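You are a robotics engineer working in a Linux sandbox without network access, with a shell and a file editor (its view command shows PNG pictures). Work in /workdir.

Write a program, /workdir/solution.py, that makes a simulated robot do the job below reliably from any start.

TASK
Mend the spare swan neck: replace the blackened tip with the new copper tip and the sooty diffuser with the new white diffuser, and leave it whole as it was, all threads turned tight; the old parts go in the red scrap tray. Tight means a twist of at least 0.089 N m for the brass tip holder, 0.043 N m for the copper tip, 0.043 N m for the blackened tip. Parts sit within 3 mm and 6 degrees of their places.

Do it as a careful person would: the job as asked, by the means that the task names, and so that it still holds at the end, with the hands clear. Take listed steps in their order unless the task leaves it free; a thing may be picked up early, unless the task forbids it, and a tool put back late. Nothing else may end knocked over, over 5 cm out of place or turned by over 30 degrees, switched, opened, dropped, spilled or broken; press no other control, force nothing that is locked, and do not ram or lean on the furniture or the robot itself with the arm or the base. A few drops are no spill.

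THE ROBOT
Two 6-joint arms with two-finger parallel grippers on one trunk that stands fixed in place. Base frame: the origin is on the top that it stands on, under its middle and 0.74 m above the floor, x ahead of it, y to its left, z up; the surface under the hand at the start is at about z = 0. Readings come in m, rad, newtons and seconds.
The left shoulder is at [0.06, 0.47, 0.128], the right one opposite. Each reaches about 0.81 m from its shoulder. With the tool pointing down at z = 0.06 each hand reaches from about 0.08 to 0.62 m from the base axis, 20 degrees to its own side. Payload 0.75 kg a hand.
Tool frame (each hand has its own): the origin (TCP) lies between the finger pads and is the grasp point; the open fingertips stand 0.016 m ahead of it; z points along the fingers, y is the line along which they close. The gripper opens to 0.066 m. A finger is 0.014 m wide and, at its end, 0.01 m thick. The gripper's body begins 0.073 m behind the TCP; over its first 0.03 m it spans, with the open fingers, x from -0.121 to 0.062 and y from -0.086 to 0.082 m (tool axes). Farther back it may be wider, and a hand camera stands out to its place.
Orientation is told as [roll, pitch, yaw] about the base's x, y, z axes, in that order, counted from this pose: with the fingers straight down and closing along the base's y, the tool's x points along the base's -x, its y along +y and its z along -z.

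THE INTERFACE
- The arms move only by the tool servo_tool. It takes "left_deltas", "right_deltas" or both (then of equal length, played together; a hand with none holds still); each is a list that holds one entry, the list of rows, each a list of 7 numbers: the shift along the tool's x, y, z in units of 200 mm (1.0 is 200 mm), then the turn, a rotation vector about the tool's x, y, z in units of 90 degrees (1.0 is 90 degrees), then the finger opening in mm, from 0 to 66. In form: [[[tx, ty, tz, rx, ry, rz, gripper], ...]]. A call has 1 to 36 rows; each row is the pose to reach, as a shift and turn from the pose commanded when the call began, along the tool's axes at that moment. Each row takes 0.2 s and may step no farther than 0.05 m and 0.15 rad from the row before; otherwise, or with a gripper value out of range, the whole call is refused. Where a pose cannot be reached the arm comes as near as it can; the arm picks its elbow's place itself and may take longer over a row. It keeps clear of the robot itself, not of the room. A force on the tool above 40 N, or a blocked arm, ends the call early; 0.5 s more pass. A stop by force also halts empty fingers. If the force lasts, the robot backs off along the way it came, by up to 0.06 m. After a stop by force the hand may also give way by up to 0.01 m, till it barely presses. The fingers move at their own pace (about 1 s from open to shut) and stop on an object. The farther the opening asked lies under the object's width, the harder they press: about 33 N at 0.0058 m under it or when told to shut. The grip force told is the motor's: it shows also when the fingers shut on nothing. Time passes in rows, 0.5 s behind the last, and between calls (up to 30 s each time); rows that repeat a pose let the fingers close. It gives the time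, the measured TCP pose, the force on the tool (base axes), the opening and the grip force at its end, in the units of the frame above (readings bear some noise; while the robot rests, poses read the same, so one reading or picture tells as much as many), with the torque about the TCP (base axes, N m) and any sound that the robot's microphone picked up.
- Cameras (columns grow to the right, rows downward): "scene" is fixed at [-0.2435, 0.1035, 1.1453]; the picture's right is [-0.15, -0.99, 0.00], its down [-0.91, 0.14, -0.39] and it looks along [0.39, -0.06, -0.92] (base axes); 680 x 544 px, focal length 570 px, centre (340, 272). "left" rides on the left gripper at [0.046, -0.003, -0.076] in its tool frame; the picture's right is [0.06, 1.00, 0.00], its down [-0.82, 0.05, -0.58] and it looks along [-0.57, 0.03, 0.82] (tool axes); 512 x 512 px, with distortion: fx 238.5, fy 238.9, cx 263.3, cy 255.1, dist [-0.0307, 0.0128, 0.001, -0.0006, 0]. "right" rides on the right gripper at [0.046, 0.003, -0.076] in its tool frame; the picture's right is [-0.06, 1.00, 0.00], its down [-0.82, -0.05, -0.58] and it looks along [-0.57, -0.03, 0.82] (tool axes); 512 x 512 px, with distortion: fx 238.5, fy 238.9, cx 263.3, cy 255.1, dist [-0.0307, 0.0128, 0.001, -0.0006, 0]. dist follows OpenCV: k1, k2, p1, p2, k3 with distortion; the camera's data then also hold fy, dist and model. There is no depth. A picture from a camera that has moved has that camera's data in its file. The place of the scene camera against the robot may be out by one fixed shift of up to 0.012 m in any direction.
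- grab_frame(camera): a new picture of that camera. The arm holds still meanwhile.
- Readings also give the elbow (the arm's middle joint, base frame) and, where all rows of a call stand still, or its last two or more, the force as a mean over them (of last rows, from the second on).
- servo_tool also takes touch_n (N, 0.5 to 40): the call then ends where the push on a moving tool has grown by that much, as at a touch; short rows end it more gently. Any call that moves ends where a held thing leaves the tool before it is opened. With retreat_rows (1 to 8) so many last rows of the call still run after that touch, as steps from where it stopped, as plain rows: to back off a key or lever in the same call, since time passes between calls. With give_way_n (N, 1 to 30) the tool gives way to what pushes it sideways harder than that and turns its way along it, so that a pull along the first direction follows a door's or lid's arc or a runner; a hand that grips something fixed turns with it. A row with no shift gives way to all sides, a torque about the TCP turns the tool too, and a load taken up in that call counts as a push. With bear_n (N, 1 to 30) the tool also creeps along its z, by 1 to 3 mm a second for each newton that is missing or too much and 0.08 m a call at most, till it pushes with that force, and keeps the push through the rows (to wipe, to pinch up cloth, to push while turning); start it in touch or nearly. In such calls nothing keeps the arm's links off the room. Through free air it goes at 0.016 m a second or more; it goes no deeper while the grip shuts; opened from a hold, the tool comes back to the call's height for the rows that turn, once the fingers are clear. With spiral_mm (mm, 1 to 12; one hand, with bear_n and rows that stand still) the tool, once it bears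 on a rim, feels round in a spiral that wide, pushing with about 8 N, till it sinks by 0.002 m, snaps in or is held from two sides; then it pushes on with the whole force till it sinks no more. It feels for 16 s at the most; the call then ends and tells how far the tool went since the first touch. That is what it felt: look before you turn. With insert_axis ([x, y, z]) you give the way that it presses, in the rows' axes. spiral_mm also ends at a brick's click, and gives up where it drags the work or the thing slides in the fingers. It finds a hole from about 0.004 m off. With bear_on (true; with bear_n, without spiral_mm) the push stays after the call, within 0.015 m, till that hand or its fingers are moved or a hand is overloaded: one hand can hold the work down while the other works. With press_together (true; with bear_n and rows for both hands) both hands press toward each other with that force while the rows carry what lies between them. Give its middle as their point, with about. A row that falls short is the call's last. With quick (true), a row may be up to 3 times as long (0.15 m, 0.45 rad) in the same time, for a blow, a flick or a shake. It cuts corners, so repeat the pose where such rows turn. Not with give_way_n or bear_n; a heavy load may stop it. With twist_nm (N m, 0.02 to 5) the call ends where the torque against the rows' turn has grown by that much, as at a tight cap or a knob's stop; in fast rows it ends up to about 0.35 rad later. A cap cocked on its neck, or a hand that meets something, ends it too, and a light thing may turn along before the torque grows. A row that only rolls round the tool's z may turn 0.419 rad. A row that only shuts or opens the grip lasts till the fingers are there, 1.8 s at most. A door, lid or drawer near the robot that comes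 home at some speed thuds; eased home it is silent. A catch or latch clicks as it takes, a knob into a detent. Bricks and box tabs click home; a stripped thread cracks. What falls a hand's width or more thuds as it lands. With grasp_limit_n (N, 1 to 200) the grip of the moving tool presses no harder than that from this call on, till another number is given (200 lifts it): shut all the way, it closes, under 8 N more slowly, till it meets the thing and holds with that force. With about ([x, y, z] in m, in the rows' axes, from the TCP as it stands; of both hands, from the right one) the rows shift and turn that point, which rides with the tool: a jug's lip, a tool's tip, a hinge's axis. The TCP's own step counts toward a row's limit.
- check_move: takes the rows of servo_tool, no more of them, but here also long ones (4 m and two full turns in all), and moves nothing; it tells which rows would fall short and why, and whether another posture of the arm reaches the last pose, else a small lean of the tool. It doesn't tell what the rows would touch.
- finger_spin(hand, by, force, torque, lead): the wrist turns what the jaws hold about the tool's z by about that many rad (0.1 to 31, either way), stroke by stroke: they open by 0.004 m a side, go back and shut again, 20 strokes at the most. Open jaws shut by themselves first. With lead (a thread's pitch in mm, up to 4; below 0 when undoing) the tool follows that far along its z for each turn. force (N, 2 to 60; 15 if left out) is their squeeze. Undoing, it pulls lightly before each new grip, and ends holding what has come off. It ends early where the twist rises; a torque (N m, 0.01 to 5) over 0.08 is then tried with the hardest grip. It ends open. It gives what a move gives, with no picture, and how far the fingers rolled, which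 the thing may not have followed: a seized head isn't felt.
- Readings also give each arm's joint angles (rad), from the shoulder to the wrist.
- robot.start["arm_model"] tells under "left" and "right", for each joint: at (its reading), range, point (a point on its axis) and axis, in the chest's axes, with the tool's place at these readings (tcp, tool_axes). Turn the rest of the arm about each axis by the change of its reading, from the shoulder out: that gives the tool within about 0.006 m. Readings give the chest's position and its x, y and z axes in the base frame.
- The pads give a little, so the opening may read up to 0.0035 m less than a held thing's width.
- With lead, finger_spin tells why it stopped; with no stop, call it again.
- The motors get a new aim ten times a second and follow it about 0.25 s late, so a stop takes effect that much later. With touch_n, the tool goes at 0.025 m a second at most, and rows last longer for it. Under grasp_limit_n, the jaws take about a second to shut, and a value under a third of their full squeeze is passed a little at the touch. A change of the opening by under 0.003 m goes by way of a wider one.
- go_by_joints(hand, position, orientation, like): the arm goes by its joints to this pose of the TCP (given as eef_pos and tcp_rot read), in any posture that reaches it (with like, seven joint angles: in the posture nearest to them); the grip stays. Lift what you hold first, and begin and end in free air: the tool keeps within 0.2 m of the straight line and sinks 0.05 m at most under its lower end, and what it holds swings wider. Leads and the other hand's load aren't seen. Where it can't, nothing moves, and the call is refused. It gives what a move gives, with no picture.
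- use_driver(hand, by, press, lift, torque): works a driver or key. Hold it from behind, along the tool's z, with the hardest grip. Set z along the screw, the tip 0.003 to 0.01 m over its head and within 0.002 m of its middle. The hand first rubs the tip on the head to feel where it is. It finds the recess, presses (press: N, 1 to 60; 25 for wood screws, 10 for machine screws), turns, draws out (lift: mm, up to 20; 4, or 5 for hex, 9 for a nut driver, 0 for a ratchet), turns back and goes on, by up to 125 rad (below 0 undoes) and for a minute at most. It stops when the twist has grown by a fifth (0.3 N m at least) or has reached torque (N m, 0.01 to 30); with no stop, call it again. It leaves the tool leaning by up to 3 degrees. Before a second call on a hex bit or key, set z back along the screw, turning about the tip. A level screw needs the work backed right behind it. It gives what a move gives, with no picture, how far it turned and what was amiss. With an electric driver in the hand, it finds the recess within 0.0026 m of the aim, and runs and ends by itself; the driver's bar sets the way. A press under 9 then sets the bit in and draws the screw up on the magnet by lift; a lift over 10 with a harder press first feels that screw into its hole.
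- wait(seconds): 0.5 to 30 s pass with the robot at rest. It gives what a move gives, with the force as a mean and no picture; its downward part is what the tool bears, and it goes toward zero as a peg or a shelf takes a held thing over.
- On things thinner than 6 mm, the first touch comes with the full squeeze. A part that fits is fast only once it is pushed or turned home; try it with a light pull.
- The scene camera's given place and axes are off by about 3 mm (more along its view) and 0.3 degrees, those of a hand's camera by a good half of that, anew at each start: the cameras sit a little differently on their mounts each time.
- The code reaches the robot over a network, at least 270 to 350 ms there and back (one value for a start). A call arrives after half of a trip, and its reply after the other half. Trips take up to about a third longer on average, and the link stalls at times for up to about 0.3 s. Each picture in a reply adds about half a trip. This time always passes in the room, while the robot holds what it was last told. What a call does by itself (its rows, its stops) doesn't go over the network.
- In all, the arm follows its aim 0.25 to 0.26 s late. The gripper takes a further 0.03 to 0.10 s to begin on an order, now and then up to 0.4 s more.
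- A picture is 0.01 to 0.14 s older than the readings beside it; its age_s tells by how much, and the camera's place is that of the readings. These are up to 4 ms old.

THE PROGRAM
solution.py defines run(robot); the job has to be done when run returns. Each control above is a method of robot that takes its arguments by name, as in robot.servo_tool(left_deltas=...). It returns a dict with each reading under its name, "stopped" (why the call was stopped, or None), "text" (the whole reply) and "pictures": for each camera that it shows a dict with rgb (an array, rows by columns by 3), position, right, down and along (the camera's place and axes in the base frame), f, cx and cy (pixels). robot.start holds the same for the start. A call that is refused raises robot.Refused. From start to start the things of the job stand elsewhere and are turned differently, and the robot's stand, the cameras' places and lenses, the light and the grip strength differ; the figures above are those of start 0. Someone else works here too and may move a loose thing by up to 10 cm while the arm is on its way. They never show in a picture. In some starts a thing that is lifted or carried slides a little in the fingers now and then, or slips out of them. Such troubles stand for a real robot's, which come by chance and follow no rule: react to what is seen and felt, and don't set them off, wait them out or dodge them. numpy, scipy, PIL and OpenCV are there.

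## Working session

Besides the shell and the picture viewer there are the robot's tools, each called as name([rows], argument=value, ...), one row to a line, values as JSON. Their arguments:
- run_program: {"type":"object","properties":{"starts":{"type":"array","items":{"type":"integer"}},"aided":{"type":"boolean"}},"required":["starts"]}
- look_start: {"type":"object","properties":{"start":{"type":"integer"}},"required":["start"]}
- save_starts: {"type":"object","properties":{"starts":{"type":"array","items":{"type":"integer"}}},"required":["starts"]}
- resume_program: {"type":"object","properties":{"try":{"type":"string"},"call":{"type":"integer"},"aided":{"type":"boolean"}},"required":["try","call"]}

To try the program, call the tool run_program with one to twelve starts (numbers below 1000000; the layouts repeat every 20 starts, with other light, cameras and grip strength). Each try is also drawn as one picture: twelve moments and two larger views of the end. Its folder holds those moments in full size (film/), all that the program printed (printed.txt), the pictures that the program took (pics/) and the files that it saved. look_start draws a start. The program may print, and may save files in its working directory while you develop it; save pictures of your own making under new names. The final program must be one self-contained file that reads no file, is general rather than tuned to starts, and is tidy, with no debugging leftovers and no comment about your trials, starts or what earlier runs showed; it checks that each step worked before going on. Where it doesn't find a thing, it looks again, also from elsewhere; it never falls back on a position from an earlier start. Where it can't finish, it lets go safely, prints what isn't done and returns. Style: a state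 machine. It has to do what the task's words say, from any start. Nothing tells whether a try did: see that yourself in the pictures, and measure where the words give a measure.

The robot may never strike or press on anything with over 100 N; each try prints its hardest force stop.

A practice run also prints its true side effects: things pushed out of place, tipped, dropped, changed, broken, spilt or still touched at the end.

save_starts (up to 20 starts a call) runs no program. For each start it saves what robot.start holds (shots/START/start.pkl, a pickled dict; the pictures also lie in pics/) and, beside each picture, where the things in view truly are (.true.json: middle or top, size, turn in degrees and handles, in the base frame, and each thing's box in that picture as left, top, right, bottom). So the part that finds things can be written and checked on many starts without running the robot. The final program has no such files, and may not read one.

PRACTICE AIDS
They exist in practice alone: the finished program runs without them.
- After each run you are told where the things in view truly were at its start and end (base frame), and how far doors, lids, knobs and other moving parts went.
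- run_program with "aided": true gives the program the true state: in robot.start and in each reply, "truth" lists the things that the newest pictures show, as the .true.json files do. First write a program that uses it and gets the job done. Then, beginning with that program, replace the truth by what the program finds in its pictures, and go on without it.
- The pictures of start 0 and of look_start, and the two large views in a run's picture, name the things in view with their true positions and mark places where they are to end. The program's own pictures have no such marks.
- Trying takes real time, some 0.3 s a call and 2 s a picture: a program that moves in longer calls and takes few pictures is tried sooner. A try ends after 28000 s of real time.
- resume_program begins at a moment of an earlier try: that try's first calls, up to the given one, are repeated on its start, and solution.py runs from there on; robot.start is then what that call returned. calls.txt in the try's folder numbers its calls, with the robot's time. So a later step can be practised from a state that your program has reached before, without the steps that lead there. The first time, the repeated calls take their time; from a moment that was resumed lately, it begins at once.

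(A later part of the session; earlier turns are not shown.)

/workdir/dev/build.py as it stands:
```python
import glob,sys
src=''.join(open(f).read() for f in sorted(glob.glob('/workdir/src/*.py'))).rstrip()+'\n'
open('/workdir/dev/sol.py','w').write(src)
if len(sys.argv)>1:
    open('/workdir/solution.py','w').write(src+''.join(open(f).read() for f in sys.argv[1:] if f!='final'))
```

```bash
cd /workdir; cat src/d_chain.py src/e_arm.py src/f_sight.py; cat dev/log.py
```

```text
# --------------------------------------------------------------------------------------------- arm

JOINTS = [0, 1, 3, 4, 5, 6]
ROLL = np.eye(6)[5]
BENDING = [-.026, .017]


class Chain:
    """The right arm's kinematics, and how the true tool lies against the one that the motors read."""

    def __init__(self, start):
        model, chest = start['arm_model']['right'], np.array(start['chest position'])
        self.home = np.array(model['at'])[JOINTS]
        self.points = np.array(model['point'])[JOINTS] + chest
        self.axes = unit(np.array(model['axis'])[JOINTS])
        self.tool = pose(model['tcp'] + chest, squared_up(model['tool_axes']))
        self.shoulder = self.points[1]
        self.errors = np.zeros(8)  # six joint offsets, then how shoulder and elbow bend under the arm's weight

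    def links(self, joints):
        """The tool's pose, and a point and the axis of each joint."""
        moved, points, axes = np.eye(4), [], []
        for point, axis, angle in zip(self.points, self.axes, joints - self.home):
            points.append(apply(moved, point))
            axes.append(moved[:3, :3] @ axis)
            rotation = turn(axis * angle)
            moved = moved @ pose(point - rotation @ point, rotation)
        return moved @ self.tool, np.array(points), np.array(axes)

    def forward(self, joints):
        return self.links(joints)[0]

    def solve(self, target, joints):
        for _ in range(30):
            tool, points, axes = self.links(joints)
            slopes = np.r_[np.cross(axes, tool[:3, 3] - points).T, axes.T]
            step = np.linalg.solve(slopes, np.r_[target[:3, 3] - tool[:3, 3], turn_between(tool, target)])
            joints = joints + step / max(1, abs(step).max() / .4)
            if abs(step).max() < 1e-6:
                break
        return joints

    def levers(self, joints):
        """How far upper arm, forearm and hand each reach out, seen from above."""
        tool, points, axes = self.links(joints)
        return np.diff([points[1], points[2], points[4], tool[:3, 3]], axis=0) @ np.cross(axes[1], UP)

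    def bend(self, joints, errors):
        upper, fore, _ = self.levers(joints)
        return errors[:6] + [0, errors[6] * (upper + fore), errors[7] * fore, 0, 0, 0]

    def true_pose(self, joints, errors=None):
        return self.forward(joints + self.bend(joints, self.errors if errors is None else errors))

    def joints_for(self, target, near):
        """The joint readings at which the true tool is at the target."""
        true = self.solve(target, near)
        return true - self.bend(true - self.bend(true, self.errors), self.errors)

    def lag(self, joints):
        """How far the soft joints sag below their command, and how far friction holds them back."""
        levers = self.levers(joints)
        sag = np.array([0, levers @ [.063, .047, .018], levers @ [0, .021, .008], 0, levers[2] * .025, 0])
        return sag, np.array([.004, .018 + .85 * abs(sag[1]), .015, .004, .008, .005]) / 2


def read_pose(reply):
    return pose(reply['right_eef_pos'], Rotation.from_euler('xyz', reply['right_tcp_rot']).as_matrix() @ FINGERS_DOWN)


def read_joints(chain, reply):
    return chain.solve(read_pose(reply), np.array(reply['right_joint angles'])[JOINTS])


class Trouble(Exception):
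    """A step has not worked."""


class Slipped(Trouble):
    """The part has left the fingers."""


class Arm:
    """The right arm. Its targets are joint readings; `stance` gives them for a true pose of the tool."""

    def __init__(self, robot):
        self.robot, self.reply, self.chain = robot, robot.start, Chain(robot.start)
        self.opening = 66.
        self.command = None  # the joints last commanded, unknown after a stop
        self.least_width = 0.  # fingers that read less than this have lost their part

    @property
    def joints(self):
        return read_joints(self.chain, self.reply)

    @property
    def tool(self):
        return self.chain.true_pose(self.joints)

    @property
    def width(self):
        return self.reply['right_width']

    def azimuth(self, point):
        return bearing(point - self.chain.shoulder)

    def stance(self, point, roll=0., lean=0., held=(0, 0, 0), bank=0.):
        """Puts `held`, a point of the tool frame, at `point`. The fingers point down, rolled clockwise out
        of the arm's plane, leaning forward (away from the camera) and banked to one side."""
        azimuth = self.azimuth(point)
        rotation = turn(UP * (azimuth - roll)) @ turn([bank, 0, 0]) @ turn([0, -lean, 0]) @ FINGERS_DOWN
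        target = pose(point - rotation @ held, rotation)
        return self.chain.joints_for(target, np.array([azimuth, .2, 1.4, 0, 1.5, roll]))

    def offset(self, joints, shift):
        return self.chain.joints_for(shifted(self.chain.true_pose(joints), shift), joints)

    def line(self, start, end, step):
        """Joints along a straight line of the tool, in steps that one row can take."""
        joints = np.r_[start[:5], 0]
        first, last = self.chain.forward(joints), self.chain.forward(np.r_[end[:5], 0])
        shift, swing, roll = last[:3, 3] - first[:3, 3], turn_between(first, last), end[5] - start[5]
        count = int(np.ceil(max(1, norm(shift) / step, (norm(swing) + abs(roll)) / .11)))
        path = []
        for share in np.arange(1, count + 1) / count:
            joints = self.chain.solve(pose(first[:3, 3] + share * shift, turn(share * swing) @ first[:3, :3]), joints)
            path.append(joints + ROLL * (start[5] + share * roll))
        return path

    def rows(self, path):
        if self.command is None:
            self.relax()
        origin, rows, last = inv(self.chain.forward(self.command)), [], np.zeros(3)
        for joints in path:
            move = origin @ self.chain.forward(joints)
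            short = turn_between(np.eye(3), move)
            last = min(short, short - FULL_TURN * unit(short), key=lambda vector: norm(vector - last))
            rows.append(np.r_[move[:3, 3] / .2, last / (np.pi / 2), self.opening].tolist())
        return [rows]

    def reaches(self, *targets):
        """Whether the arm can go through these targets without meeting the robot or the end of a joint."""
        path, start = [], self.joints
        for target in targets:
            leg, start = self.line(start, target, .03), target
            path += leg[::-1][::len(leg) // 5 + 1][::-1]
        commands = [joints - self.chain.lag(joints)[0] for joints in path]
        return 'every row is in reach' in self.robot.check_move(right_deltas=self.rows(commands))['text']

    def relax(self):
        """Commands the pose that the arm is in, so that it presses on nothing."""
        command = self.joints - self.chain.lag(self.joints)[0]
        tool = self.chain.forward(command)
        self.reply = self.robot.go_by_joints(
            hand='right', position=tool[:3, 3].tolist(), like=np.insert(command, 2, 0).tolist(),
            orientation=Rotation.from_matrix(tool[:3, :3] @ FINGERS_DOWN).as_euler('xyz').tolist())
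        self.command = command

    def play(self, path, **limits):
        """Sends these commands, and tells whether they ran to their end."""
        for first in range(0, len(path), 36):
            part = path[first:first + 36]
            self.reply = self.robot.servo_tool(right_deltas=self.rows(part), **limits)
            stop = self.reply['stopped']
            short = [float(shift) + float(angle) / 10
                     for shift, angle in re.findall(r'short by ([\d.]+) m and ([\d.]+) rad', self.reply['text'])]
            self.command = None if stop or short else part[-1]
            if self.least_width and (self.width < self.least_width or 'left the tool' in (stop or '')):
                raise Slipped('the part has slipped out of the fingers')
            if max(short, default=0) > .006 or stop and not limits:
                raise Trouble(f'the arm was held up ({stop or "out of reach"})')
            if stop:
                return False
        return True

    def fingers(self, opening):
        """Opens the fingers to so many metres; 0 grips with the whole force."""
        self.opening, self.least_width = opening * 1000, 0.
        self.reply = self.robot.servo_tool(right_deltas=[[[0.] * 6 + [self.opening]] * 2])
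        if self.reply['stopped']:
            self.command = None

    def glide(self, target, step=.028, **limits):
        """Goes straight to a target, leading each joint by its sag and its friction."""
        previous, sense, path = self.joints, np.zeros(6), []
        for joints in self.line(previous, target, step):
            sense, previous = np.clip(sense + np.clip((joints - previous) / .002, -1, 1), -1, 1), joints
            sag, friction = self.chain.lag(joints)
            path.append(joints - sag + sense * friction)
        return self.play(path if limits else path + [path[-1]] * 2 + [target - sag], **limits)

    def settle(self, target, step=.01, strict=True):
        """Repeats a glide till the tool rests within a fraction of a millimetre of the target, aiming beyond it
        where a joint sticks. Unless `strict`, some millimetres will do where it comes no nearer."""
        beyond = np.zeros(6)
        for attempt in range(12 if strict else 5):
            self.glide(target + beyond, step)
            miss = self.tool[:3, 3] - self.chain.true_pose(target)[:3, 3]
            if norm(miss * [1, 1, .6]) < .0006 + .00005 * attempt:
                return
            if attempt > 1:
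                beyond = np.clip(beyond + .4 * (target - self.joints), -.01, .01)
        if strict or norm(miss) > .005:
            raise Trouble('the hand does not come to its place')

    def backed(self, joints, height):
        """The stance that lies so much higher, back along the fingers if they lean."""
        along = self.chain.true_pose(joints)[:3, 2]
        return self.offset(joints, height * (UP if along[2] < -.99 else along / min(along[2], -.5)))

    def rise(self, height, step=.01):
        self.glide(self.backed(self.joints, height), step)

    def roll(self, angle, rise=0., rate=.14, **limits):
        """Turns the tool clockwise about its own axis, which stays where it was commanded."""
        if self.command is None:
            self.relax()
        change = self.offset(self.command, UP * rise) - self.command + ROLL * angle
        count = int(np.ceil(max(1, abs(angle) / rate)))
        return self.play([self.command + change * (row + 1) / count for row in range(count)], **limits)


# ------------------------------------------------------------------------------------------- sight


class Sight:
    """The right hand's camera, and the calibration that its pictures give."""

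    def __init__(self, arm):
        self.arm = arm
        self.mount = inv(read_pose(arm.reply)) @ camera_pose(arm.reply['pictures']['right'])

    def aim(self, view):
        view.tool = self.arm.chain.true_pose(view.joints)
        view.camera = view.tool @ self.mount
        view.cover_fingers(self.mount)

    def look(self):
        view = View(self.arm.robot.grab_frame(camera='right')['pictures']['right'], self.arm.joints, self.arm.width)
        self.aim(view)
        return view

    def find_mount(self, views):
        """Finds the camera's place on the tool from where the fingers show."""
        shifts = grid(*[span(.006, .00075)] * 3)
        scores = sum(view.support(self.mount, view.fingers, shifts, 2) for view in views)
        given, x = self.mount, np.r_[-shifts[scores.argmax()] @ self.mount[:3, :3], 0, 0, 0]
        for reach in (4, 3, 2):
            matches = [view.match(given @ nudge(x), view.fingers, reach) for view in views]
            x = robust_fit(lambda y: np.concatenate([match.errors(given @ nudge(y)) for match in matches]),
                           x, [.007] * 3 + [.005] * 3)
        self.mount = given @ nudge(x)

    def calibrate(self, views, neck, board):
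        """Fits the arm's errors, the camera's mount and the poses of neck and board to these views."""
        chain, mount, shapes = self.arm.chain, self.mount, (PLATE, BOARD, Stack((NECK, 0), (SHROUD, .112)))
        places, pairs = [], []
        for index, (box, rough) in enumerate(((PLATE, neck), (BOARD, board))):
            spots = [(view, spot_box(view, box, rough[:3, 3] * [1, 1, 0], .09, tilt=.1)) for view in views]
            spots = [(view, place) for view, place in spots if place is not None]
            if len(spots) < 4:
                raise Trouble('the neck or the board shows in too few pictures')
            way = max((place[:3, 0] for _, place in spots), key=lambda x: sum(x @ place[:3, 0] for _, place in spots))
            spots = [(view, place if place[:3, 0] @ way > 0 else half_turned(box, place)) for view, place in spots]
            pairs += [(index, view.match(view.eye(place), box, 2)) for view, place in spots]
            places.append(on_table(*np.median([place[:2, 3] for _, place in spots], 0), bearing(way)))
        fingers = [view.match(mount, view.fingers, 2) for view in views]

        def unpack(x):
            plate, spares = (place @ nudge(np.insert(y, 3, [0, 0])) for place, y in zip(places, x[14:].reshape(2, 4)))
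            cameras = {view: chain.true_pose(view.joints, x[:8]) @ mount @ nudge(x[8:14]) for view in views}
            return (plate, spares, plate), cameras

        def residuals(x):
            poses, cameras = unpack(x)
            return np.concatenate([match.errors(inv(poses[index]) @ cameras[match.view]) for index, match in pairs]
                                  + [match.errors(mount @ nudge(x[8:14])) for match in fingers])

        spread = [.02] + [.15] * 5 + [.003] * 2 + [.006] * 3 + [.009] * 3 + [.15, .15, .01, .6] * 2
        x = usual = np.r_[np.zeros(6), BENDING, np.zeros(14)]
        for scale in (20, 2):
            x = robust_fit(residuals, x, spread, usual, rounds=3, scale=scale)
        for reach in (4, 3, 2):
            poses, cameras = unpack(x)
            pairs = [(index, view.match(inv(poses[index]) @ cameras[view], shape, reach))
                     for view in views for index, shape in enumerate(shapes)]
            x = robust_fit(residuals, x, spread, usual, rounds=2, scale=reach / 5)
        poses, cameras = unpack(x)
        for index in range(len(shapes)):
            shares = [match.share(inv(poses[index]) @ cameras[match.view]) for shape, match in pairs if shape == index]
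            if np.greater(shares, .4).sum() < 5:
                raise Trouble('the pictures of neck and board do not agree')
        chain.errors, self.mount = x[:8], mount @ nudge(x[8:14])
        for view in views:
            self.aim(view)
        return poses[:2]




# ---- dev wrapper
import pickle as _pk, traceback as _tb, time as _time
np.set_printoptions(precision=1, suppress=True, linewidth=200)
_LOG, _IMS, _J = [], [], []
_OUT, _print = [], print
def print(*a, **k):
    _OUT.append(' '.join(str(x) for x in a))
    if not _OUT[-1].startswith((' ', 'Done')) or 'thud' in _OUT[-1]: _print(_OUT[-1].strip()[-600:])
class _Rec:
    def __init__(s, r): s.r = r; s.start = r.start; s.Refused = r.Refused; _LOG.append(('start', {}, r.start))
    def __getattr__(s, n):
        def f(**kw):
            o = getattr(s.r, n)(**kw); _LOG.append((n, kw, o))
            for l in o['text'].split('\n'):
                if 'heard' in l or 'sound' in l: print('      [%d] %s' % (len(_LOG) - 1, l[:120]))
            return o
        return f
def _crop(v, sh, P, text, size=320):
    eye = v.eye(P); px = v.outline(eye, sh)[1]
    c = (px.min(0) + px.max(0)) / 2; half = max(14, (px.max(0) - px.min(0)).max() * .65); k = size / (2 * half)
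    M = np.array([[k, 0, -(c[0] - half) * k], [0, k, -(c[1] - half) * k]])
    im = cv2.warpAffine(np.clip(v.rgb[..., ::-1] * 200, 0, 255).astype(np.uint8), M, (size, size), flags=cv2.INTER_CUBIC)
    for q, s in zip(px, sample(v.clear, px)): cv2.circle(im, tuple((M @ np.r_[q, 1] * 16).astype(int)), 10, (0, 255, 0) if s > .9 else (0, 0, 255), -1, cv2.LINE_AA, 4)
    cv2.putText(im, text, (3, 16), 0, .5, (0, 255, 255), 1); _IMS.append(im)
_locate, _FITS = locate, []
def locate(views, shape, place, reach, tilt=0.):
    import sys
    P, share = _locate(views, shape, place, reach, tilt); who = sys._getframe(1).f_code.co_name.replace('<genexpr>', 'refine')
    if who != 'refine' and 'scan' not in [f.name for f in _tb.extract_stack()] and not (who == 'look' and reach[2] != .004 and share < _FITS[-1][5] + .1):
        d = (inv(place) @ P)
        print('    %s [%d] at %s moved %s tilt %s share %.2f' % (who, len(_LOG) - 1, P[:3, 3] * 1000, d[:3, 3] * 1000, np.degrees(P[:2, 2]), share))
        _FITS.append((who, [v.n for v in views], [v.camera for v in views], [n for n in ('TIP', 'HOLDER', 'DIFFUSER', 'SHROUD') if globals()[n] is shape] or [([n for n in ('NECK', 'TIP', 'HOLDER', 'DIFFUSER', 'SHROUD') if globals()[n] is s][0], h) for s, h in shape.layers], P, share, _J[0].sight.mount))
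        try: _crop(views[-1], shape, P, '%d %s %.2f' % (len(_LOG) - 1, who, share))
        except Exception as e: print('crop', e)
    return P, share
_refine = refine
def refine(views, shape, place, reach):
    P, share = _refine(views, shape, place, reach)
    if len(views) > 1:
        print('    refine [%d] at %s moved %s axis %s share %.2f' % (len(_LOG) - 1, P[:3, 3] * 1000, (P - place)[:3, 3] * 1000, P[:3, 2] * 100, share))
        try: _crop(views[-1], shape, P, '%d refine %.2f' % (len(_LOG) - 1, share))
        except Exception as e: print('crop', e)
    return P, share
def _wrap(cls, name, after):
    f = getattr(cls, name)
    def g(s, *a, **k):
        n = len(_LOG); r = f(s, *a, **k); after(s, r, n); return r
    g.__name__ = name; setattr(cls, name, g)
def _truth(part=None):
    T = {}
    for n, kw, o in _LOG:
        for t in o.get('truth', []): T[t['name']] = t
    return ' '.join('%s%s/%d/%d' % (k[:5], np.round(np.array(t['centre']) * 1000).astype(int), t['yaw'], t['tilt']) for k, t in T.items() if 'centre' in t and 'tilt' in t and k[:4] not in ('neck', 'spar') and (part is None or part.name in k))
_SNAP = {}
def _state(s, r, n):
    a = s.arm; _SNAP[len(_LOG) - 1] = _pk.dumps(([(p.site, p.place, p.level) for p in s.bench.parts], s.bench.leaflet, s.bench.scrap_area, s.bench.neck, s.bench.board, s.bench.tray, a.chain.errors, s.sight.mount, len(s.plan), a.opening, a.command, a.least_width, getattr(r, '__name__', None)))
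    print('  [%d] t=%.0f -> %s  tool %s w %.4f %s' % (len(_LOG) - 1, s.arm.reply['clock'], getattr(r, '__name__', r), s.arm.tool[:3, 3] * 1000, s.arm.width, _truth(s.part if getattr(r, '__name__', '') != 'next_step' else None) if getattr(r, '__name__', '') in ('next_step', 'lift', 'grip_loose', 'find') else ''))
for _n in 'survey find grip_mounted grip_loose secure unscrew lift park scrap mount screw check recover stand_up'.split():
    if hasattr(Job, _n): _wrap(Job, _n, _state)
_wrap(Job, 'tighten', lambda s, r, n: print('    tighten', r, ' '.join('%.0f' % (o['right_wrist_torque'][2] * 100) for _, _, o in _LOG[n:])))
_wrap(Job, 'lower', lambda s, r, n: print('    lower left %.1f calls %d' % (r * 1000, len(_LOG) - n), [bool(o['stopped']) for _, _, o in _LOG[n:]]))
_wrap(Job, 'set_down', lambda s, r, n: print('    set_down', [round(o['right_eef_pos'][2] * 1000, 1) for _, _, o in _LOG[n:]], _LOG[-1][2]['right_ft_force']))
_wrap(Job, 'comes_away', lambda s, r, n: print('    pull', r, [round(o['right_eef_pos'][2] * 1000, 1) for _, _, o in _LOG[n - 1:] if 'right_eef_pos' in o]))
_wrap(Job, 'look_at_tray', lambda s, r, n: print('    tray area %.0f' % (r * 1e6), s.bench.tray[:3, 3] * 1000))
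_wrap(Job, 'candidates', lambda s, r, n: print('    candidates [%d]' % (n - 1), [(np.round(p[:3, 3] * 1000).tolist(), np.round(p[:3, 2], 1).tolist()) for p in r[:3]]))
_wrap(Job, 'choose_grip', lambda s, r, n: print('    grip', len(_LOG) - n, np.round(r[0], 2).tolist(), 'z', np.round(s.arm.chain.true_pose(r[0])[:3, 2], 2).tolist(), 'room %.1f' % (1000 * s.bench.room(s.arm.chain.true_pose(r[0]), r[2], s.part))))
_wrap(Arm, 'settle', lambda s, r, n: len(_LOG) - n > 5 and print('    settle', len(_LOG) - n))
_wrap(Sight, 'look', lambda s, r, n: setattr(r, 'n', len(_LOG) - 1))
_wrap(Sight, 'calibrate', lambda s, r, n: print('    errors', np.degrees(s.arm.chain.errors), r[0][:3, 3] * 1000, r[1][:3, 3] * 1000))
def _resume(rec):
    if 'RESUME' not in globals(): return None
    d, k = '/workdir/runs/%s/' % RESUME[0], RESUME[1]; snap = _pk.load(open(d + 'snap.pkl', 'rb')); now = rec.start
    _LOG[:] = _pk.load(open(d + 'log.pkl', 'rb'))[:k + 1]; rec.start = _LOG[0][2]; _SNAP.update({j: v for j, v in snap.items() if j <= k})
    if 'right_eef_pos' in now: _LOG[k] = _LOG[k][:2] + (now,)
    return _pk.loads(snap[k])
def run(robot):
    rec = _Rec(robot); old = _resume(rec)
    job = Job(rec); _J.append(job)
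    if old:
        parts, b.leaflet, b.scrap_area, b.neck, b.board, b.tray, a.chain.errors, job.sight.mount, left, a.opening, a.command, a.least_width, name = (b := job.bench) and (a := job.arm) and old
        for part, (site, place, level) in zip(b.parts, parts): part.site, part.place, part.level = site, place, level
        job.plan.insert(0, (b.new_tip, job.park, 'move tip')); job.plan = job.plan[len(job.plan) - left:]; job.surveyed = True; job.part, job.goal, _ = job.plan[0]
        a.reply = [o for _, _, o in _LOG if 'right_eef_pos' in o][-1]; job.survey = getattr(job, name, None)
    try: globals().get('main', Job.run)(job)
    except Exception: print(_tb.format_exc())
    print('cpu %.0f calls %d pics %d' % (_time.process_time(), len(_LOG), sum(n == 'grab_frame' for n, _, _ in _LOG)))
    open('detail.txt', 'w').write('\n'.join(_OUT) + '\n')
    _pk.dump(_SNAP, open('snap.pkl', 'wb')); _pk.dump((job.arm.chain.errors, job.sight.mount, job.bench.neck, job.bench.board, job.bench.tray, job.bench.leaflet), open('cal.pkl', 'wb'))
    _pk.dump(_LOG, open('log.pkl', 'wb')); _pk.dump(_FITS, open('fits.pkl', 'wb'))
    for k in range(0, len(_IMS), 24):
        ims = _IMS[k:k + 24]; ims += [ims[0] * 0] * (-len(ims) % 6)
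        cv2.imwrite('fits%d.png' % (k // 24), np.vstack([np.hstack(ims[i:i + 6]) for i in range(0, len(ims), 6)]))
```

```bash
cd /workdir; python3 dev/build.py final; wc -l solution.py; awk 'length>120' solution.py | wc -l; python3 -c "import ast;ast.parse(open('solution.py').read())"; grep -n "open(\|pickle\|truth" solution.py; cat src/c_view.py
```

```text
1570 solution.py
0
# ---------------------------------------------------------------------------------------- pictures


def sample(image, pixels):
    flat = np.asarray(pixels, np.float32).reshape(-1, 2)
    padded = np.resize(flat, (-(-len(flat) // 1024), 1024, 2))
    values = cv2.remap(image, padded, None, cv2.INTER_LINEAR)
    return values.reshape(-1, *image.shape[2:])[:len(flat)].reshape(pixels.shape[:-1] + image.shape[2:])


def camera_pose(picture):
    return pose(picture['position'], squared_up([picture['right'], picture['down'], picture['along']]))


def table_colour(colours):
    """The table is the coolest of the bright, plain surfaces in a picture."""
    bright = colours[colours.sum(1) >= np.percentile(colours.sum(1), 65)]
    plain = bright[bright.max(1) < np.minimum(1.35 * bright.min(1), 253)]
    plain = plain if len(plain) else bright
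    warmth = plain[:, 0] / plain[:, 2]
    return np.median(plain[warmth < np.percentile(warmth, 20) + .02], 0)


class View:
    """One picture. Its methods take `eye`, the camera's pose in the frame of what is looked at."""

    def __init__(self, picture, joints, opening):
        self.joints, self.fingers = joints, Fingers(opening)
        self.tool = self.camera = None
        self.focal = np.array([picture['f'], picture.get('fy', picture['f'])])
        self.centre = np.array([picture['cx'], picture['cy']])
        self.lens = np.array(picture.get('dist', np.zeros(5)), float)
        rgb = picture['rgb'].astype(np.float32) + 2
        rgb /= table_colour(cv2.resize(rgb, None, fx=.125, fy=.125, interpolation=cv2.INTER_AREA).reshape(-1, 3))
        self.rgb = rgb / np.maximum(rgb.mean(-1, keepdims=True) / 1.15, 1)  # the table reads 1; highlights are dimmed
        self.smooth = cv2.GaussianBlur(self.rgb, (0, 0), .9)
        self.clear = np.zeros(rgb.shape[:2], np.float32)
        self.clear[4:-4, 4:-4] = 1

    def eye(self, place):
        return inv(place) @ self.camera

    def cover(self, corners):
        """Leaves a polygon of the picture out of account."""
        covered = cv2.fillPoly(np.zeros(self.clear.shape, np.uint8), [corners.round().astype(np.int32)], 1)
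        self.clear[cv2.dilate(covered, np.ones((7, 7))) > 0] = 0

    def cover_fingers(self, mount):
        for side, sign in zip(self.fingers.sides, (-1, 1)):
            outer, tip, heel, inner = self.project(mount, side)
            far = [self.centre[0] + sign * 2000, 900]
            self.cover(np.array([4 * outer - 3 * tip, tip, heel, 4 * inner - 3 * heel, far]))

    def cover_shape(self, eye, shape):
        pixels = self.project(eye, shape.hull)
        self.cover(cv2.convexHull(np.float32(pixels))[:, 0])

    def mask(self, colour):
        return colour(*np.moveaxis(self.smooth, -1, 0)).astype(np.float32) * self.clear

    def project(self, eye, points):
        local = (points - eye[:3, 3]) @ eye[:3, :3]
        x, y = np.moveaxis(local[..., :2] / np.maximum(local[..., 2:], 1e-3), -1, 0).clip(-2, 2)
        k1, k2, p1, p2, k3 = self.lens
        r = x * x + y * y
        bulge = 1 + r * (k1 + r * (k2 + r * k3))
        bent = [x * bulge + 2 * p1 * x * y + p2 * (r + 2 * x * x),
                y * bulge + 2 * p2 * x * y + p1 * (r + 2 * y * y)]
        return np.stack(bent, -1) * self.focal + self.centre

    def outline(self, eye, shape):
        """The shape's edge points with their pixels and their outward normals in the picture."""
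        points, tangents, outward = shape.edges(eye[:3, 3])
        pixels = self.project(eye, points)
        normals = unit(self.project(eye, points + 1e-4 * unit(tangents)) - pixels)[:, ::-1] * [1, -1]
        outward = self.project(eye, points + 1e-4 * outward) - pixels
        return points, pixels, normals * np.where((normals * outward).sum(1) < 0, -1, 1)[:, None]

    def step(self, inner, outer, tint):
        """How strongly two colours differ: in the way that the tint asks for, or else in hue above all."""
        change = outer - inner
        if tint is None:
            change = 5 * change - 4.15 * change.mean(-1, keepdims=True)
            return norm(change, axis=-1) / (norm(outer + inner, axis=-1) / 2 + .3)
        return change @ unit(np.array(tint, np.float32))

    def support(self, eye, shape, shifts, width=1.3):
        """For each shift of the shape, how well its edges lie on edges of the picture (0 to 1)."""
        points, _, normals = self.outline(eye, shape)
        some = slice(None, None, len(points) // 90 + 1)
        pixels = self.project(eye, points[some] + shifts[:, None])
        inner, outer = (sample(self.smooth, pixels + normals[some] * side) for side in (-width, width))
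        strength = self.step(inner, outer, shape.tint).clip(0)
        strength = strength / (strength + .12)
        if isinstance(shape, Fingers):
            return strength.mean(1)
        seen = sample(self.clear, pixels)
        return (strength * seen).sum(1) / np.maximum(seen.sum(1), .6 * seen.shape[1])

    def match(self, eye, shape, reach):
        """Pairs the shape's edge points with the nearest strong edges within `reach` pixels."""
        points, pixels, normals = self.outline(eye, shape)
        offsets = span(reach + 2.5, .5)
        lines = sample(self.rgb, pixels[:, None] + normals[:, None] * offsets[:, None])
        rises = self.step(lines[:, 3:-7], lines[:, 7:-3], shape.tint)
        best = (rises * (1 - .3 * (offsets[5:-5] / reach) ** 2)).argmax(1)
        rows = np.arange(len(points))
        window = lines[rows[:, None], best[:, None] + np.arange(1, 10)]
        contrast = window[:, 6] - window[:, 2] if shape.tint is None else np.array([shape.tint])
        slope = (np.diff(window, axis=1) * contrast[:, None]).sum(2).clip(0) ** 2
        offset = offsets[best + 5] + slope @ np.arange(-1.75, 2, .5) / (slope.sum(1) + 1e-12)
        found = pixels + normals * offset[:, None]
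        seen = (sample(self.clear, pixels) > .9) | isinstance(shape, Fingers)
        good = seen & (rises[rows, best] > .05)
        return Match(self, points[good], found[good], normals[good], max(seen.sum(), len(points) / 2, 1))


class Match:
    """Edge points of a shape, paired with edges in a picture."""

    def __init__(self, view, points, pixels, normals, sought):
        self.view, self.points, self.pixels, self.normals, self.sought = view, points, pixels, normals, sought

    def errors(self, eye):
        return ((self.view.project(eye, self.points) - self.pixels) * self.normals).sum(1)

    def share(self, eye):
        """The share of the sought edge points that lie on an edge."""
        return (abs(self.errors(eye)) < .8).sum() / self.sought


def fit(views, shape, place, spread, reaches=(3, 2, 1.5), start=np.zeros(6)):
    """Moves a shape, by about `spread` at most, till its outline fits. Gives its pose and its matches."""
    x = start
    for reach in reaches:
        matches = [view.match(view.eye(place @ nudge(x)), shape, reach) for view in views]
        x = robust_fit(lambda y: np.concatenate([match.errors(match.view.eye(place @ nudge(y))) for match in matches]),
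                       x, np.add(spread, 1e-6), rounds=3, scale=reach / 5)
    return place @ nudge(x), matches


def locate(views, shape, place, reach, tilt=0.):
    """Searches a box round a place for a shape. Gives its pose and the share of its edges that show there."""
    nearest = min(norm(view.eye(place)[:3, 3] - shape.top * UP) for view in views)
    pixel = nearest / views[0].focal[0]
    shifts = grid(*[span(half, 1.3 * pixel * size) for half, size in zip(reach, (1, 1, 1.5))])
    scores = np.concatenate([sum(view.support(view.eye(place), shape, some) for view in views)
                             for some in np.array_split(shifts, len(shifts) // 2000 + 1)])
    spread = np.r_[np.divide(reach, 2), np.ones(2) * tilt, 0]
    place, matches = fit(views, shape, place, spread, start=np.r_[shifts[scores.argmax()], 0, 0, 0])
    return place, np.mean([match.share(match.view.eye(place)) for match in matches])


def scan(view, shape, colour, tiles, postures):
    """Searches a picture for a part in any of these postures. `tiles` are patches of points that it may
    rest on. Gives the likeliest poses, each with its share of edges."""
    mask, candidates = view.mask(colour), []
    middles = tiles[:, tiles.shape[1] // 2]
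    seen = norm(middles - view.camera[:3, 3], axis=1) < .42
    for (tile, middle), posture in itertools.product(zip(tiles[seen], middles[seen]), postures):
        place = shifted(posture, middle)
        eye, shifts = view.eye(place), (tile - middle) @ place[:3, :3]
        inside, beside = (sample(mask, view.project(eye, shifts[:, None] + points)).mean(1)
                          for points in (shape.body, shape.flanks(eye[:3, 3])))
        likely = inside - .8 * beside > .35
        if likely.any():
            scores = (inside - .8 * beside)[likely] * view.support(eye, shape, shifts[likely])
            candidates.append((scores.max(), place @ pose(shifts[likely][scores.argmax()])))
    candidates.sort(key=lambda candidate: -candidate[0])
    return [refine([view], shape, place, .003) for _, place in candidates[:5]]


def refine(views, shape, place, reach):
    """Locates a loose part near a place. A tip may perch on the board's edge, the holder may stand on its
    head, and a part that lies is tried both ways round."""
    depth = .004 if len(views) > 1 else .001
    if stands(place):
        perches = shape is TIP and len(views) > 1
        box = reach, reach, .016 if perches else 1.5 * depth
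        ways = [place, shape.upended(place)] if shape is HOLDER else [place]
        return max((locate(views, shape, way, box, .05 * perches) for way in ways), key=lambda result: result[1])
    for box, swing in ((depth, reach, max(reach, shape.top / 5)), 0), ((depth / 2, .002, .004), .08):
        middle, axis = place @ pose(UP * shape.top / 2), place[:3, 2]
        ways = [middle @ pose(rotation=turn([way + yaw, 0, 0])) @ pose(-UP * shape.top / 2)
                for way, yaw in grid([0, np.pi], span(swing, .08))]
        place, share = max((locate(views, shape, way, box, (.1, .02)) for way in ways),
                           key=lambda result: result[1] + .05 * (shape is HOLDER) * result[0][:3, 2] @ axis)
    return place, share


def box_candidates(view, box, around, reach, count=3):
    """The likeliest poses of a box on the table within `reach` of a place, from its colour."""
    cell, rim = .004, 27
    steps = span(reach + rim * cell, cell)
    cells = (grid(steps, steps, [box.middle[2]]) + around).reshape(len(steps), -1, 3)
    coloured = sample(view.mask(box.colour), view.project(view.camera, cells))
    cells = cells[rim:-rim, rim:-rim]
    offsets, half = grid(*[span(rim * cell, cell)] * 2, [0]), (box.high - box.low) / 2
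    yaws, scores = np.radians(np.arange(0, 180, 6)), []
    for yaw in yaws:
        beyond = (abs(offsets @ turn(UP * yaw)) - half)[:, :2].max(1).reshape(2 * rim + 1, -1)
        inside, border = beyond < 0, (beyond > .003) & (beyond < .015)
        kernel = np.float32(inside / inside.sum() - border / border.sum())
        scores.append(cv2.matchTemplate(coloured, kernel, cv2.TM_CCORR))
    scores, found = np.array(scores), []
    while len(found) < count and scores.max() > .3:
        yaw, row, column = np.unravel_index(scores.argmax(), scores.shape)
        found.append(pose(cells[row, column], turn(UP * yaws[yaw])) @ pose(-box.middle))
        scores[:, norm(cells - cells[row, column], axis=-1) < .06] = 0
    return found


def half_turned(box, place):
    return place @ pose(2 * box.middle * [1, 1, 0], turn(UP * np.pi))


def is_drawing(view, plate):
    """The leaflet has pictures of the plate. They have cream paper round them."""
    pixels = view.project(view.eye(plate), ROUND_PLATE)
    return sample(view.mask(is_warm), pixels).sum() > .27 * sample(view.clear, pixels).sum()


def spot_box(view, box, around, reach, tilt=0.):
    """The pose of a box in one picture, or None. `tilt` allows for a camera whose pose is only roughly known."""
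    best, most = None, .53
    for place in box_candidates(view, box, around, reach):
        place, (match,) = fit([view], box, place, [.02, .02, tilt / 8, tilt, tilt, .2], (7, 5, 3, 2))
        share = match.share(view.eye(place))
        if share > most and not (box is PLATE and is_drawing(view, place)):
            best, most = place, share
    if box is PLATE and best is not None:
        blue = view.mask(is_blue)
        ways = best, half_turned(box, best)
        return min(ways, key=lambda way: sample(blue, view.project(view.eye(way), ABOVE_PLATE)).mean())
    return best


def refit_box(view, box, place):
    """Follows a box that has shifted a little at most. Gives its pose and the share of its edges that show."""
    place, (match,) = fit([view], box, place, [.002, .002, 0, 0, 0, .1], (5, 3, 2))
    return place, match.share(view.eye(place))


def covered_area(view, tray):
    """How much of the tray's inside does not look red, in square metres."""
    cell = .001
    pixels = view.project(view.eye(tray), grid(span(.055, cell), span(.04, cell), [.016]))
    return (sample(view.clear, pixels) - sample(view.mask(is_red), pixels)).sum() * cell ** 2


def spot_leaflet(views):
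    """The pose of the leaflet, which leans back behind the work, from where its cream paper ends."""
    foot, side = span(.2, .025), np.arange(.01, .1, .015)
    inside, outside = (np.r_[grid([0], foot, [margin]), grid([0], [margin - .212, .212 - margin], side)]
                       for margin in (.006, -.006))
    shifts, found = grid(np.arange(.25, .45, .005), span(.12, .008) - .06, [0]), []
    masks = [(view, view.mask(is_warm)) for view in views]
    for yaw in span(.35, .035):
        rotation = turn(UP * yaw) @ turn([0, .56, 0])
        scores = sum(sign * sample(mask, view.project(view.camera, shifts[:, None] + points @ rotation.T)).mean(1)
                     for view, mask in masks for points, sign in ((inside, 1), (outside, -1)))
        found.append((scores.max(), pose(shifts[scores.argmax()], rotation)))
    return max(found, key=lambda result: result[0])[1]
```

run_program(starts=[1130,1151,1172,1193,1214,1235,1256,1277,1298,1319,1340,1361])

```text
start 1130: the program ran to its end; ended at 1275 s after 568 calls; force stops 0; side effects: none; picture: runs/058_start1130/film.png
truly, at the start (base frame, m): swan neck holder middle [0.209, -0.039, 0.075], turned -86.0 degrees; white diffuser middle [0.112, -0.216, 0.028], turned -85.0 degrees; copper tip middle [0.072, -0.27, 0.015], turned 80.0 degrees; nickel gas shroud middle [0.211, -0.065, 0.154], turned -86.0 degrees; red scrap tray top [0.105, 0.138, 0.004], turned -103.0 degrees; neck leaflet middle [0.433, -0.071, 0.133], turned -97.0 degrees; spares board middle [0.115, -0.244, 0.013], turned -85.0 degrees
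truly, at the end (base frame, m): swan neck holder middle [0.209, -0.039, 0.075], turned -86.0 degrees; nickel gas shroud middle [0.211, -0.065, 0.154], turned -87.0 degrees; blackened tip middle [0.109, 0.146, 0.009], turned -6.0 degrees; sooty diffuser middle [0.102, 0.122, 0.012], turned -81.0 degrees; red scrap tray top [0.105, 0.141, 0.004], turned -103.0 degrees; spares board middle [0.116, -0.243, 0.013], turned -85.0 degrees; neck leaflet middle [0.433, -0.071, 0.133], turned -97.0 degrees
Done: move the copper tip, which the board could knock over
Done: take the shroud off
Done: tighten the holder, so that it stays when the tip is undone
Done: scrap the blackened tip
Done: take the holder off
Done: scrap the sooty diffuser
Done: fit the white diffuser
Done: screw the holder on
Done: screw the copper tip in
Done: push the shroud on

start 1151: the program ran to its end; ended at 1099 s after 509 calls; force stops 0; side effects: none; picture: runs/058_start1151/film.png
truly, at the start (base frame, m): swan neck holder middle [0.259, -0.042, 0.075], turned -88.0 degrees; white diffuser middle [0.183, -0.225, 0.028], turned -121.0 degrees; copper tip middle [0.123, -0.095, 0.015], turned 23.0 degrees; nickel gas shroud middle [0.26, -0.069, 0.154], turned -88.0 degrees; red scrap tray top [0.163, 0.144, 0.004], turned -90.0 degrees; spares board middle [0.169, -0.249, 0.013], turned -121.0 degrees; neck leaflet middle [0.446, -0.051, 0.133], turned -86.0 degrees
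truly, at the end (base frame, m): swan neck holder middle [0.26, -0.043, 0.075], turned -88.0 degrees; nickel gas shroud middle [0.26, -0.069, 0.154], turned -92.0 degrees; blackened tip middle [0.164, 0.154, 0.009], turned -7.0 degrees; sooty diffuser middle [0.163, 0.128, 0.012], turned -70.0 degrees; red scrap tray top [0.163, 0.146, 0.004], turned -90.0 degrees; spares board middle [0.169, -0.249, 0.013], turned -121.0 degrees; neck leaflet middle [0.446, -0.051, 0.133], turned -86.0 degrees
Done: take the shroud off
Done: tighten the holder, so that it stays when the tip is undone
Done: scrap the blackened tip
Done: take the holder off
Done: scrap the sooty diffuser
Done: fit the white diffuser
Done: screw the holder on
Done: screw the copper tip in
Done: push the shroud on

start 1172: the program ran to its end; ended at 1119 s after 509 calls; force stops 0; side effects: none; picture: runs/058_start1172/film.png
truly, at the start (base frame, m): swan neck holder middle [0.24, -0.063, 0.075], turned -109.0 degrees; white diffuser middle [0.127, -0.223, 0.028], turned -86.0 degrees; copper tip middle [0.114, -0.117, 0.015], turned -30.0 degrees; nickel gas shroud middle [0.231, -0.088, 0.154], turned -109.0 degrees; blackened tip middle [0.231, -0.088, 0.179], turned -109.0 degrees; red scrap tray top [0.107, 0.136, 0.004], turned -91.0 degrees; spares board middle [0.128, -0.251, 0.013], turned -86.0 degrees; neck leaflet middle [0.458, -0.093, 0.133], turned -93.0 degrees
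truly, at the end (base frame, m): swan neck holder middle [0.24, -0.063, 0.075], turned -109.0 degrees; nickel gas shroud middle [0.231, -0.088, 0.154], turned -109.0 degrees; blackened tip middle [0.102, 0.148, 0.009], turned -5.0 degrees; sooty diffuser middle [0.11, 0.123, 0.012], turned -93.0 degrees; red scrap tray top [0.107, 0.139, 0.004], turned -91.0 degrees; spares board middle [0.128, -0.251, 0.013], turned -86.0 degrees; neck leaflet middle [0.458, -0.093, 0.133], turned -93.0 degrees
Done: take the shroud off
Done: tighten the holder, so that it stays when the tip is undone
Done: scrap the blackened tip
Done: take the holder off
Done: scrap the sooty diffuser
Done: fit the white diffuser
Done: screw the holder on
Done: screw the copper tip in
Done: push the shroud on

start 1193: the program ran to its end; ended at 1181 s after 536 calls; force stops 0; side effects: none; picture: runs/058_start1193/film.png
truly, at the start (base frame, m): swan neck holder middle [0.216, -0.061, 0.075], turned -39.0 degrees; white diffuser middle [0.106, -0.212, 0.028], turned -88.0 degrees; copper tip middle [0.203, -0.233, 0.015], turned -65.0 degrees; nickel gas shroud middle [0.237, -0.077, 0.154], turned -39.0 degrees; blackened tip middle [0.237, -0.077, 0.179], turned -39.0 degrees; red scrap tray top [0.109, 0.137, 0.004], turned -80.0 degrees; neck leaflet middle [0.483, -0.058, 0.133], turned -87.0 degrees; spares board middle [0.107, -0.24, 0.013], turned -88.0 degrees
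truly, at the end (base frame, m): swan neck holder middle [0.216, -0.061, 0.075], turned -39.0 degrees; nickel gas shroud middle [0.237, -0.078, 0.155], turned -39.0 degrees; blackened tip middle [0.106, 0.149, 0.009], turned -6.0 degrees; sooty diffuser middle [0.113, 0.119, 0.012], turned -20.0 degrees; red scrap tray top [0.109, 0.139, 0.004], turned -80.0 degrees; spares board middle [0.107, -0.24, 0.013], turned -88.0 degrees; neck leaflet middle [0.483, -0.058, 0.133], turned -87.0 degrees
Done: take the shroud off
Done: tighten the holder, so that it stays when the tip is undone
Done: scrap the blackened tip
Done: take the holder off
Done: scrap the sooty diffuser
Done: fit the white diffuser
Done: screw the holder on
Done: screw the copper tip in
Done: push the shroud on

start 1214: the program ran to its end; ended at 1219 s after 573 calls; force stops 0; side effects: none; picture: runs/058_start1214/film.png
truly, at the start (base frame, m): swan neck holder middle [0.158, -0.079, 0.075], turned -65.0 degrees; white diffuser middle [0.101, -0.259, 0.028], turned -68.0 degrees; copper tip middle [0.021, -0.265, 0.015], turned -54.0 degrees; nickel gas shroud middle [0.169, -0.104, 0.154], turned -65.0 degrees; red scrap tray top [0.119, 0.102, 0.004], turned -94.0 degrees; neck leaflet middle [0.398, -0.083, 0.133], turned -93.0 degrees; spares board middle [0.112, -0.284, 0.013], turned -68.0 degrees
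truly, at the end (base frame, m): swan neck holder middle [0.158, -0.079, 0.075], turned -65.0 degrees; nickel gas shroud middle [0.169, -0.103, 0.154], turned -62.0 degrees; blackened tip middle [0.12, 0.113, 0.009], turned -5.0 degrees; sooty diffuser middle [0.117, 0.088, 0.012], turned -53.0 degrees; red scrap tray top [0.119, 0.104, 0.004], turned -94.0 degrees; spares board middle [0.112, -0.284, 0.013], turned -68.0 degrees; neck leaflet middle [0.398, -0.083, 0.133], turned -93.0 degrees
Done: take the shroud off
Done: tighten the holder, so that it stays when the tip is undone
Done: scrap the blackened tip
Done: take the holder off
Done: scrap the sooty diffuser
Done: fit the white diffuser
Done: screw the holder on
Done: screw the copper tip in
Done: push the shroud on

start 1235: the program ran to its end; ended at 1295 s after 606 calls; force stops 0; side effects: none; picture: runs/058_start1235/film.png
truly, at the start (base frame, m): swan neck holder middle [0.186, -0.061, 0.075], turned -33.0 degrees; white diffuser middle [0.141, -0.213, 0.028], turned -82.0 degrees; copper tip middle [0.085, -0.346, 0.015], turned 11.0 degrees; nickel gas shroud middle [0.208, -0.076, 0.154], turned -33.0 degrees; blackened tip middle [0.208, -0.076, 0.179], turned -33.0 degrees; red scrap tray top [0.169, 0.146, 0.004], turned -97.0 degrees; spares board middle [0.145, -0.24, 0.013], turned -82.0 degrees; neck leaflet middle [0.421, -0.053, 0.133], turned -91.0 degrees
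truly, at the end (base frame, m): swan neck holder middle [0.186, -0.061, 0.075], turned -33.0 degrees; copper tip middle [0.208, -0.076, 0.179], turned 152.0 degrees; nickel gas shroud middle [0.208, -0.076, 0.154], turned -34.0 degrees; blackened tip middle [0.174, 0.156, 0.009], turned -11.0 degrees; sooty diffuser middle [0.168, 0.127, 0.012], turned -24.0 degrees; red scrap tray top [0.17, 0.15, 0.004], turned -97.0 degrees; spares board middle [0.145, -0.24, 0.013], turned -82.0 degrees; neck leaflet middle [0.421, -0.053, 0.133], turned -91.0 degrees
Done: take the shroud off
Done: tighten the holder, so that it stays when the tip is undone
Done: scrap the blackened tip
Done: take the holder off
Done: scrap the sooty diffuser
Done: fit the white diffuser
Done: screw the holder on
Done: screw the copper tip in
Done: push the shroud on

start 1256: the program ran to its end; ended at 1149 s after 522 calls; force stops 0; side effects: none; picture: runs/058_start1256/film.png
truly, at the start (base frame, m): swan neck holder middle [0.192, -0.062, 0.075], turned -99.0 degrees; white diffuser middle [0.121, -0.214, 0.028], turned -108.0 degrees; copper tip middle [0.156, -0.348, 0.015], turned -123.0 degrees; nickel gas shroud middle [0.188, -0.088, 0.154], turned -99.0 degrees; red scrap tray top [0.146, 0.14, 0.004], turned -101.0 degrees; spares board middle [0.112, -0.241, 0.013], turned -108.0 degrees
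truly, at the end (base frame, m): swan neck holder middle [0.192, -0.062, 0.075], turned -99.0 degrees; nickel gas shroud middle [0.188, -0.088, 0.154], turned -97.0 degrees; blackened tip middle [0.148, 0.149, 0.009], turned -9.0 degrees; sooty diffuser middle [0.143, 0.125, 0.012], turned -85.0 degrees; red scrap tray top [0.147, 0.142, 0.004], turned -101.0 degrees; spares board middle [0.112, -0.241, 0.013], turned -108.0 degrees; neck leaflet middle [0.426, -0.045, 0.133], turned -81.0 degrees
Done: take the shroud off
Done: tighten the holder, so that it stays when the tip is undone
Done: scrap the blackened tip
Done: take the holder off
Done: scrap the sooty diffuser
Done: fit the white diffuser
Done: screw the holder on
Done: screw the copper tip in
Done: push the shroud on

start 1277: the program ran to its end; ended at 1238 s after 569 calls; force stops 0; side effects: none; picture: runs/058_start1277/film.png
truly, at the start (base frame, m): swan neck holder middle [0.203, -0.057, 0.075], turned -40.0 degrees; white diffuser middle [0.104, -0.238, 0.028], turned -89.0 degrees; copper tip middle [0.207, -0.204, 0.015], turned 79.0 degrees; nickel gas shroud middle [0.223, -0.074, 0.154], turned -40.0 degrees; blackened tip middle [0.223, -0.074, 0.179], turned -40.0 degrees; red scrap tray top [0.168, 0.143, 0.004], turned -87.0 degrees; spares board middle [0.105, -0.266, 0.013], turned -89.0 degrees; neck leaflet middle [0.449, -0.04, 0.133], turned -81.0 degrees
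truly, at the end (base frame, m): swan neck holder middle [0.203, -0.057, 0.075], turned -40.0 degrees; nickel gas shroud middle [0.223, -0.074, 0.156], turned -39.0 degrees; blackened tip middle [0.168, 0.155, 0.009], turned -13.0 degrees; sooty diffuser middle [0.171, 0.127, 0.012], turned -27.0 degrees; red scrap tray top [0.168, 0.147, 0.004], turned -87.0 degrees; spares board middle [0.105, -0.266, 0.013], turned -89.0 degrees; neck leaflet middle [0.449, -0.04, 0.133], turned -81.0 degrees
Done: take the shroud off
Done: tighten the holder, so that it stays when the tip is undone
Done: scrap the blackened tip
Done: take the holder off
Done: scrap the sooty diffuser
Done: fit the white diffuser
Done: screw the holder on
Done: screw the copper tip in
Done: push the shroud on

start 1298: the program ran to its end; ended at 1444 s after 678 calls; force stops 0; side effects: none; picture: runs/058_start1298/film.png
truly, at the start (base frame, m): swan neck holder middle [0.205, -0.035, 0.075], turned -63.0 degrees; white diffuser middle [0.158, -0.252, 0.028], turned -61.0 degrees; copper tip middle [0.061, -0.223, 0.015], turned -167.0 degrees; nickel gas shroud middle [0.217, -0.058, 0.154], turned -63.0 degrees; red scrap tray top [0.165, 0.154, 0.004], turned -91.0 degrees; spares board middle [0.171, -0.276, 0.013], turned -61.0 degrees; neck leaflet middle [0.462, -0.069, 0.133], turned -90.0 degrees
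truly, at the end (base frame, m): swan neck holder middle [0.206, -0.035, 0.075], turned -63.0 degrees; nickel gas shroud middle [0.219, -0.059, 0.154], turned -65.0 degrees; blackened tip middle [0.159, 0.164, 0.009], turned -9.0 degrees; sooty diffuser middle [0.165, 0.134, 0.012], turned -52.0 degrees; red scrap tray top [0.166, 0.157, 0.004], turned -91.0 degrees; spares board middle [0.171, -0.276, 0.013], turned -61.0 degrees; neck leaflet middle [0.462, -0.069, 0.133], turned -90.0 degrees
Done: take the shroud off
Done: tighten the holder, so that it stays when the tip is undone
Done: scrap the blackened tip
Done: take the holder off
Done: scrap the sooty diffuser
Done: fit the white diffuser
Done: screw the holder on
check: the copper tip is not home
Done: screw the copper tip in
Done: push the shroud on

start 1319: the program ran to its end; ended at 1530 s after 634 calls; force stops 0; side effects: none; picture: runs/058_start1319/film.png
truly, at the start (base frame, m): swan neck holder middle [0.192, -0.068, 0.075], turned -113.0 degrees; white diffuser middle [0.091, -0.254, 0.028], turned -69.0 degrees; copper tip middle [0.07, -0.324, 0.029], turned -24.0 degrees; nickel gas shroud middle [0.181, -0.093, 0.154], turned -113.0 degrees; blackened tip middle [0.181, -0.093, 0.179], turned -113.0 degrees; red scrap tray top [0.165, 0.156, 0.004], turned -118.0 degrees; spares board middle [0.101, -0.28, 0.013], turned -69.0 degrees; neck leaflet middle [0.463, -0.086, 0.133], turned -100.0 degrees
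truly, at the end (base frame, m): swan neck holder middle [0.192, -0.068, 0.075], turned -113.0 degrees; copper tip middle [0.181, -0.093, 0.179], turned 121.0 degrees; nickel gas shroud middle [0.181, -0.093, 0.154], turned -113.0 degrees; blackened tip middle [0.172, 0.168, 0.009], turned -12.0 degrees; sooty diffuser middle [0.157, 0.144, 0.012], turned -103.0 degrees; red scrap tray top [0.165, 0.159, 0.004], turned -118.0 degrees; spares board middle [0.101, -0.28, 0.013], turned -69.0 degrees; neck leaflet middle [0.463, -0.086, 0.133], turned -100.0 degrees
Done: move the copper tip, which the board could knock over
Done: take the shroud off
Done: tighten the holder, so that it stays when the tip is undone
Done: scrap the blackened tip
Done: take the holder off
Done: scrap the sooty diffuser
Done: fit the white diffuser
Done: screw the holder on
Done: screw the copper tip in
Done: push the shroud on

start 1340: the program ran to its end; ended at 1137 s after 519 calls; force stops 0; side effects: none; picture: runs/058_start1340/film.png
truly, at the start (base frame, m): swan neck holder middle [0.193, -0.061, 0.075], turned -75.0 degrees; white diffuser middle [0.162, -0.232, 0.028], turned -92.0 degrees; nickel gas shroud middle [0.2, -0.087, 0.154], turned -75.0 degrees; blackened tip middle [0.2, -0.087, 0.179], turned -75.0 degrees; red scrap tray top [0.135, 0.139, 0.004], turned -98.0 degrees; spares board middle [0.162, -0.26, 0.013], turned -92.0 degrees; neck leaflet middle [0.44, -0.066, 0.133], turned -90.0 degrees
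truly, at the end (base frame, m): swan neck holder middle [0.193, -0.061, 0.075], turned -75.0 degrees; nickel gas shroud middle [0.2, -0.087, 0.154], turned -75.0 degrees; blackened tip middle [0.136, 0.149, 0.009], turned -9.0 degrees; sooty diffuser middle [0.135, 0.124, 0.012], turned -60.0 degrees; red scrap tray top [0.135, 0.143, 0.004], turned -98.0 degrees; spares board middle [0.162, -0.26, 0.013], turned -92.0 degrees; neck leaflet middle [0.44, -0.066, 0.133], turned -90.0 degrees
Done: take the shroud off
Done: tighten the holder, so that it stays when the tip is undone
Done: scrap the blackened tip
Done: take the holder off
Done: scrap the sooty diffuser
Done: fit the white diffuser
Done: screw the holder on
Done: screw the copper tip in
Done: push the shroud on

start 1361: the program ran to its end; ended at 1565 s after 739 calls; force stops 3, the hardest at 40 N; side effects: none; picture: runs/058_start1361/film.png
truly, at the start (base frame, m): swan neck holder middle [0.153, -0.068, 0.075], turned -55.0 degrees; white diffuser middle [0.149, -0.249, 0.028], turned -88.0 degrees; copper tip middle [0.062, -0.344, 0.015], turned -33.0 degrees; nickel gas shroud middle [0.168, -0.09, 0.154], turned -55.0 degrees; red scrap tray top [0.163, 0.141, 0.004], turned -93.0 degrees; spares board middle [0.15, -0.277, 0.013], turned -88.0 degrees
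truly, at the end (base frame, m): swan neck holder middle [0.153, -0.068, 0.075], turned -55.0 degrees; nickel gas shroud middle [0.168, -0.089, 0.154], turned -57.0 degrees; blackened tip middle [0.16, 0.15, 0.009], turned -11.0 degrees; sooty diffuser middle [0.163, 0.124, 0.012], turned -49.0 degrees; red scrap tray top [0.164, 0.145, 0.004], turned -93.0 degrees; spares board middle [0.15, -0.277, 0.013], turned -88.0 degrees; neck leaflet middle [0.44, -0.053, 0.133], turned -108.0 degrees
Done: take the shroud off
Done: tighten the holder, so that it stays when the tip is undone
Done: scrap the blackened tip
Done: take the holder off
Done: scrap the sooty diffuser
Done: fit the white diffuser
Done: screw the holder on
park: the part has slipped out of the fingers
grip_loose: the fingers have not closed on the copper tip
grip_loose: the fingers have not closed on the copper tip
grip_loose: the fingers have not closed on the copper tip
Done: screw the copper tip in
Done: push the shroud on
```

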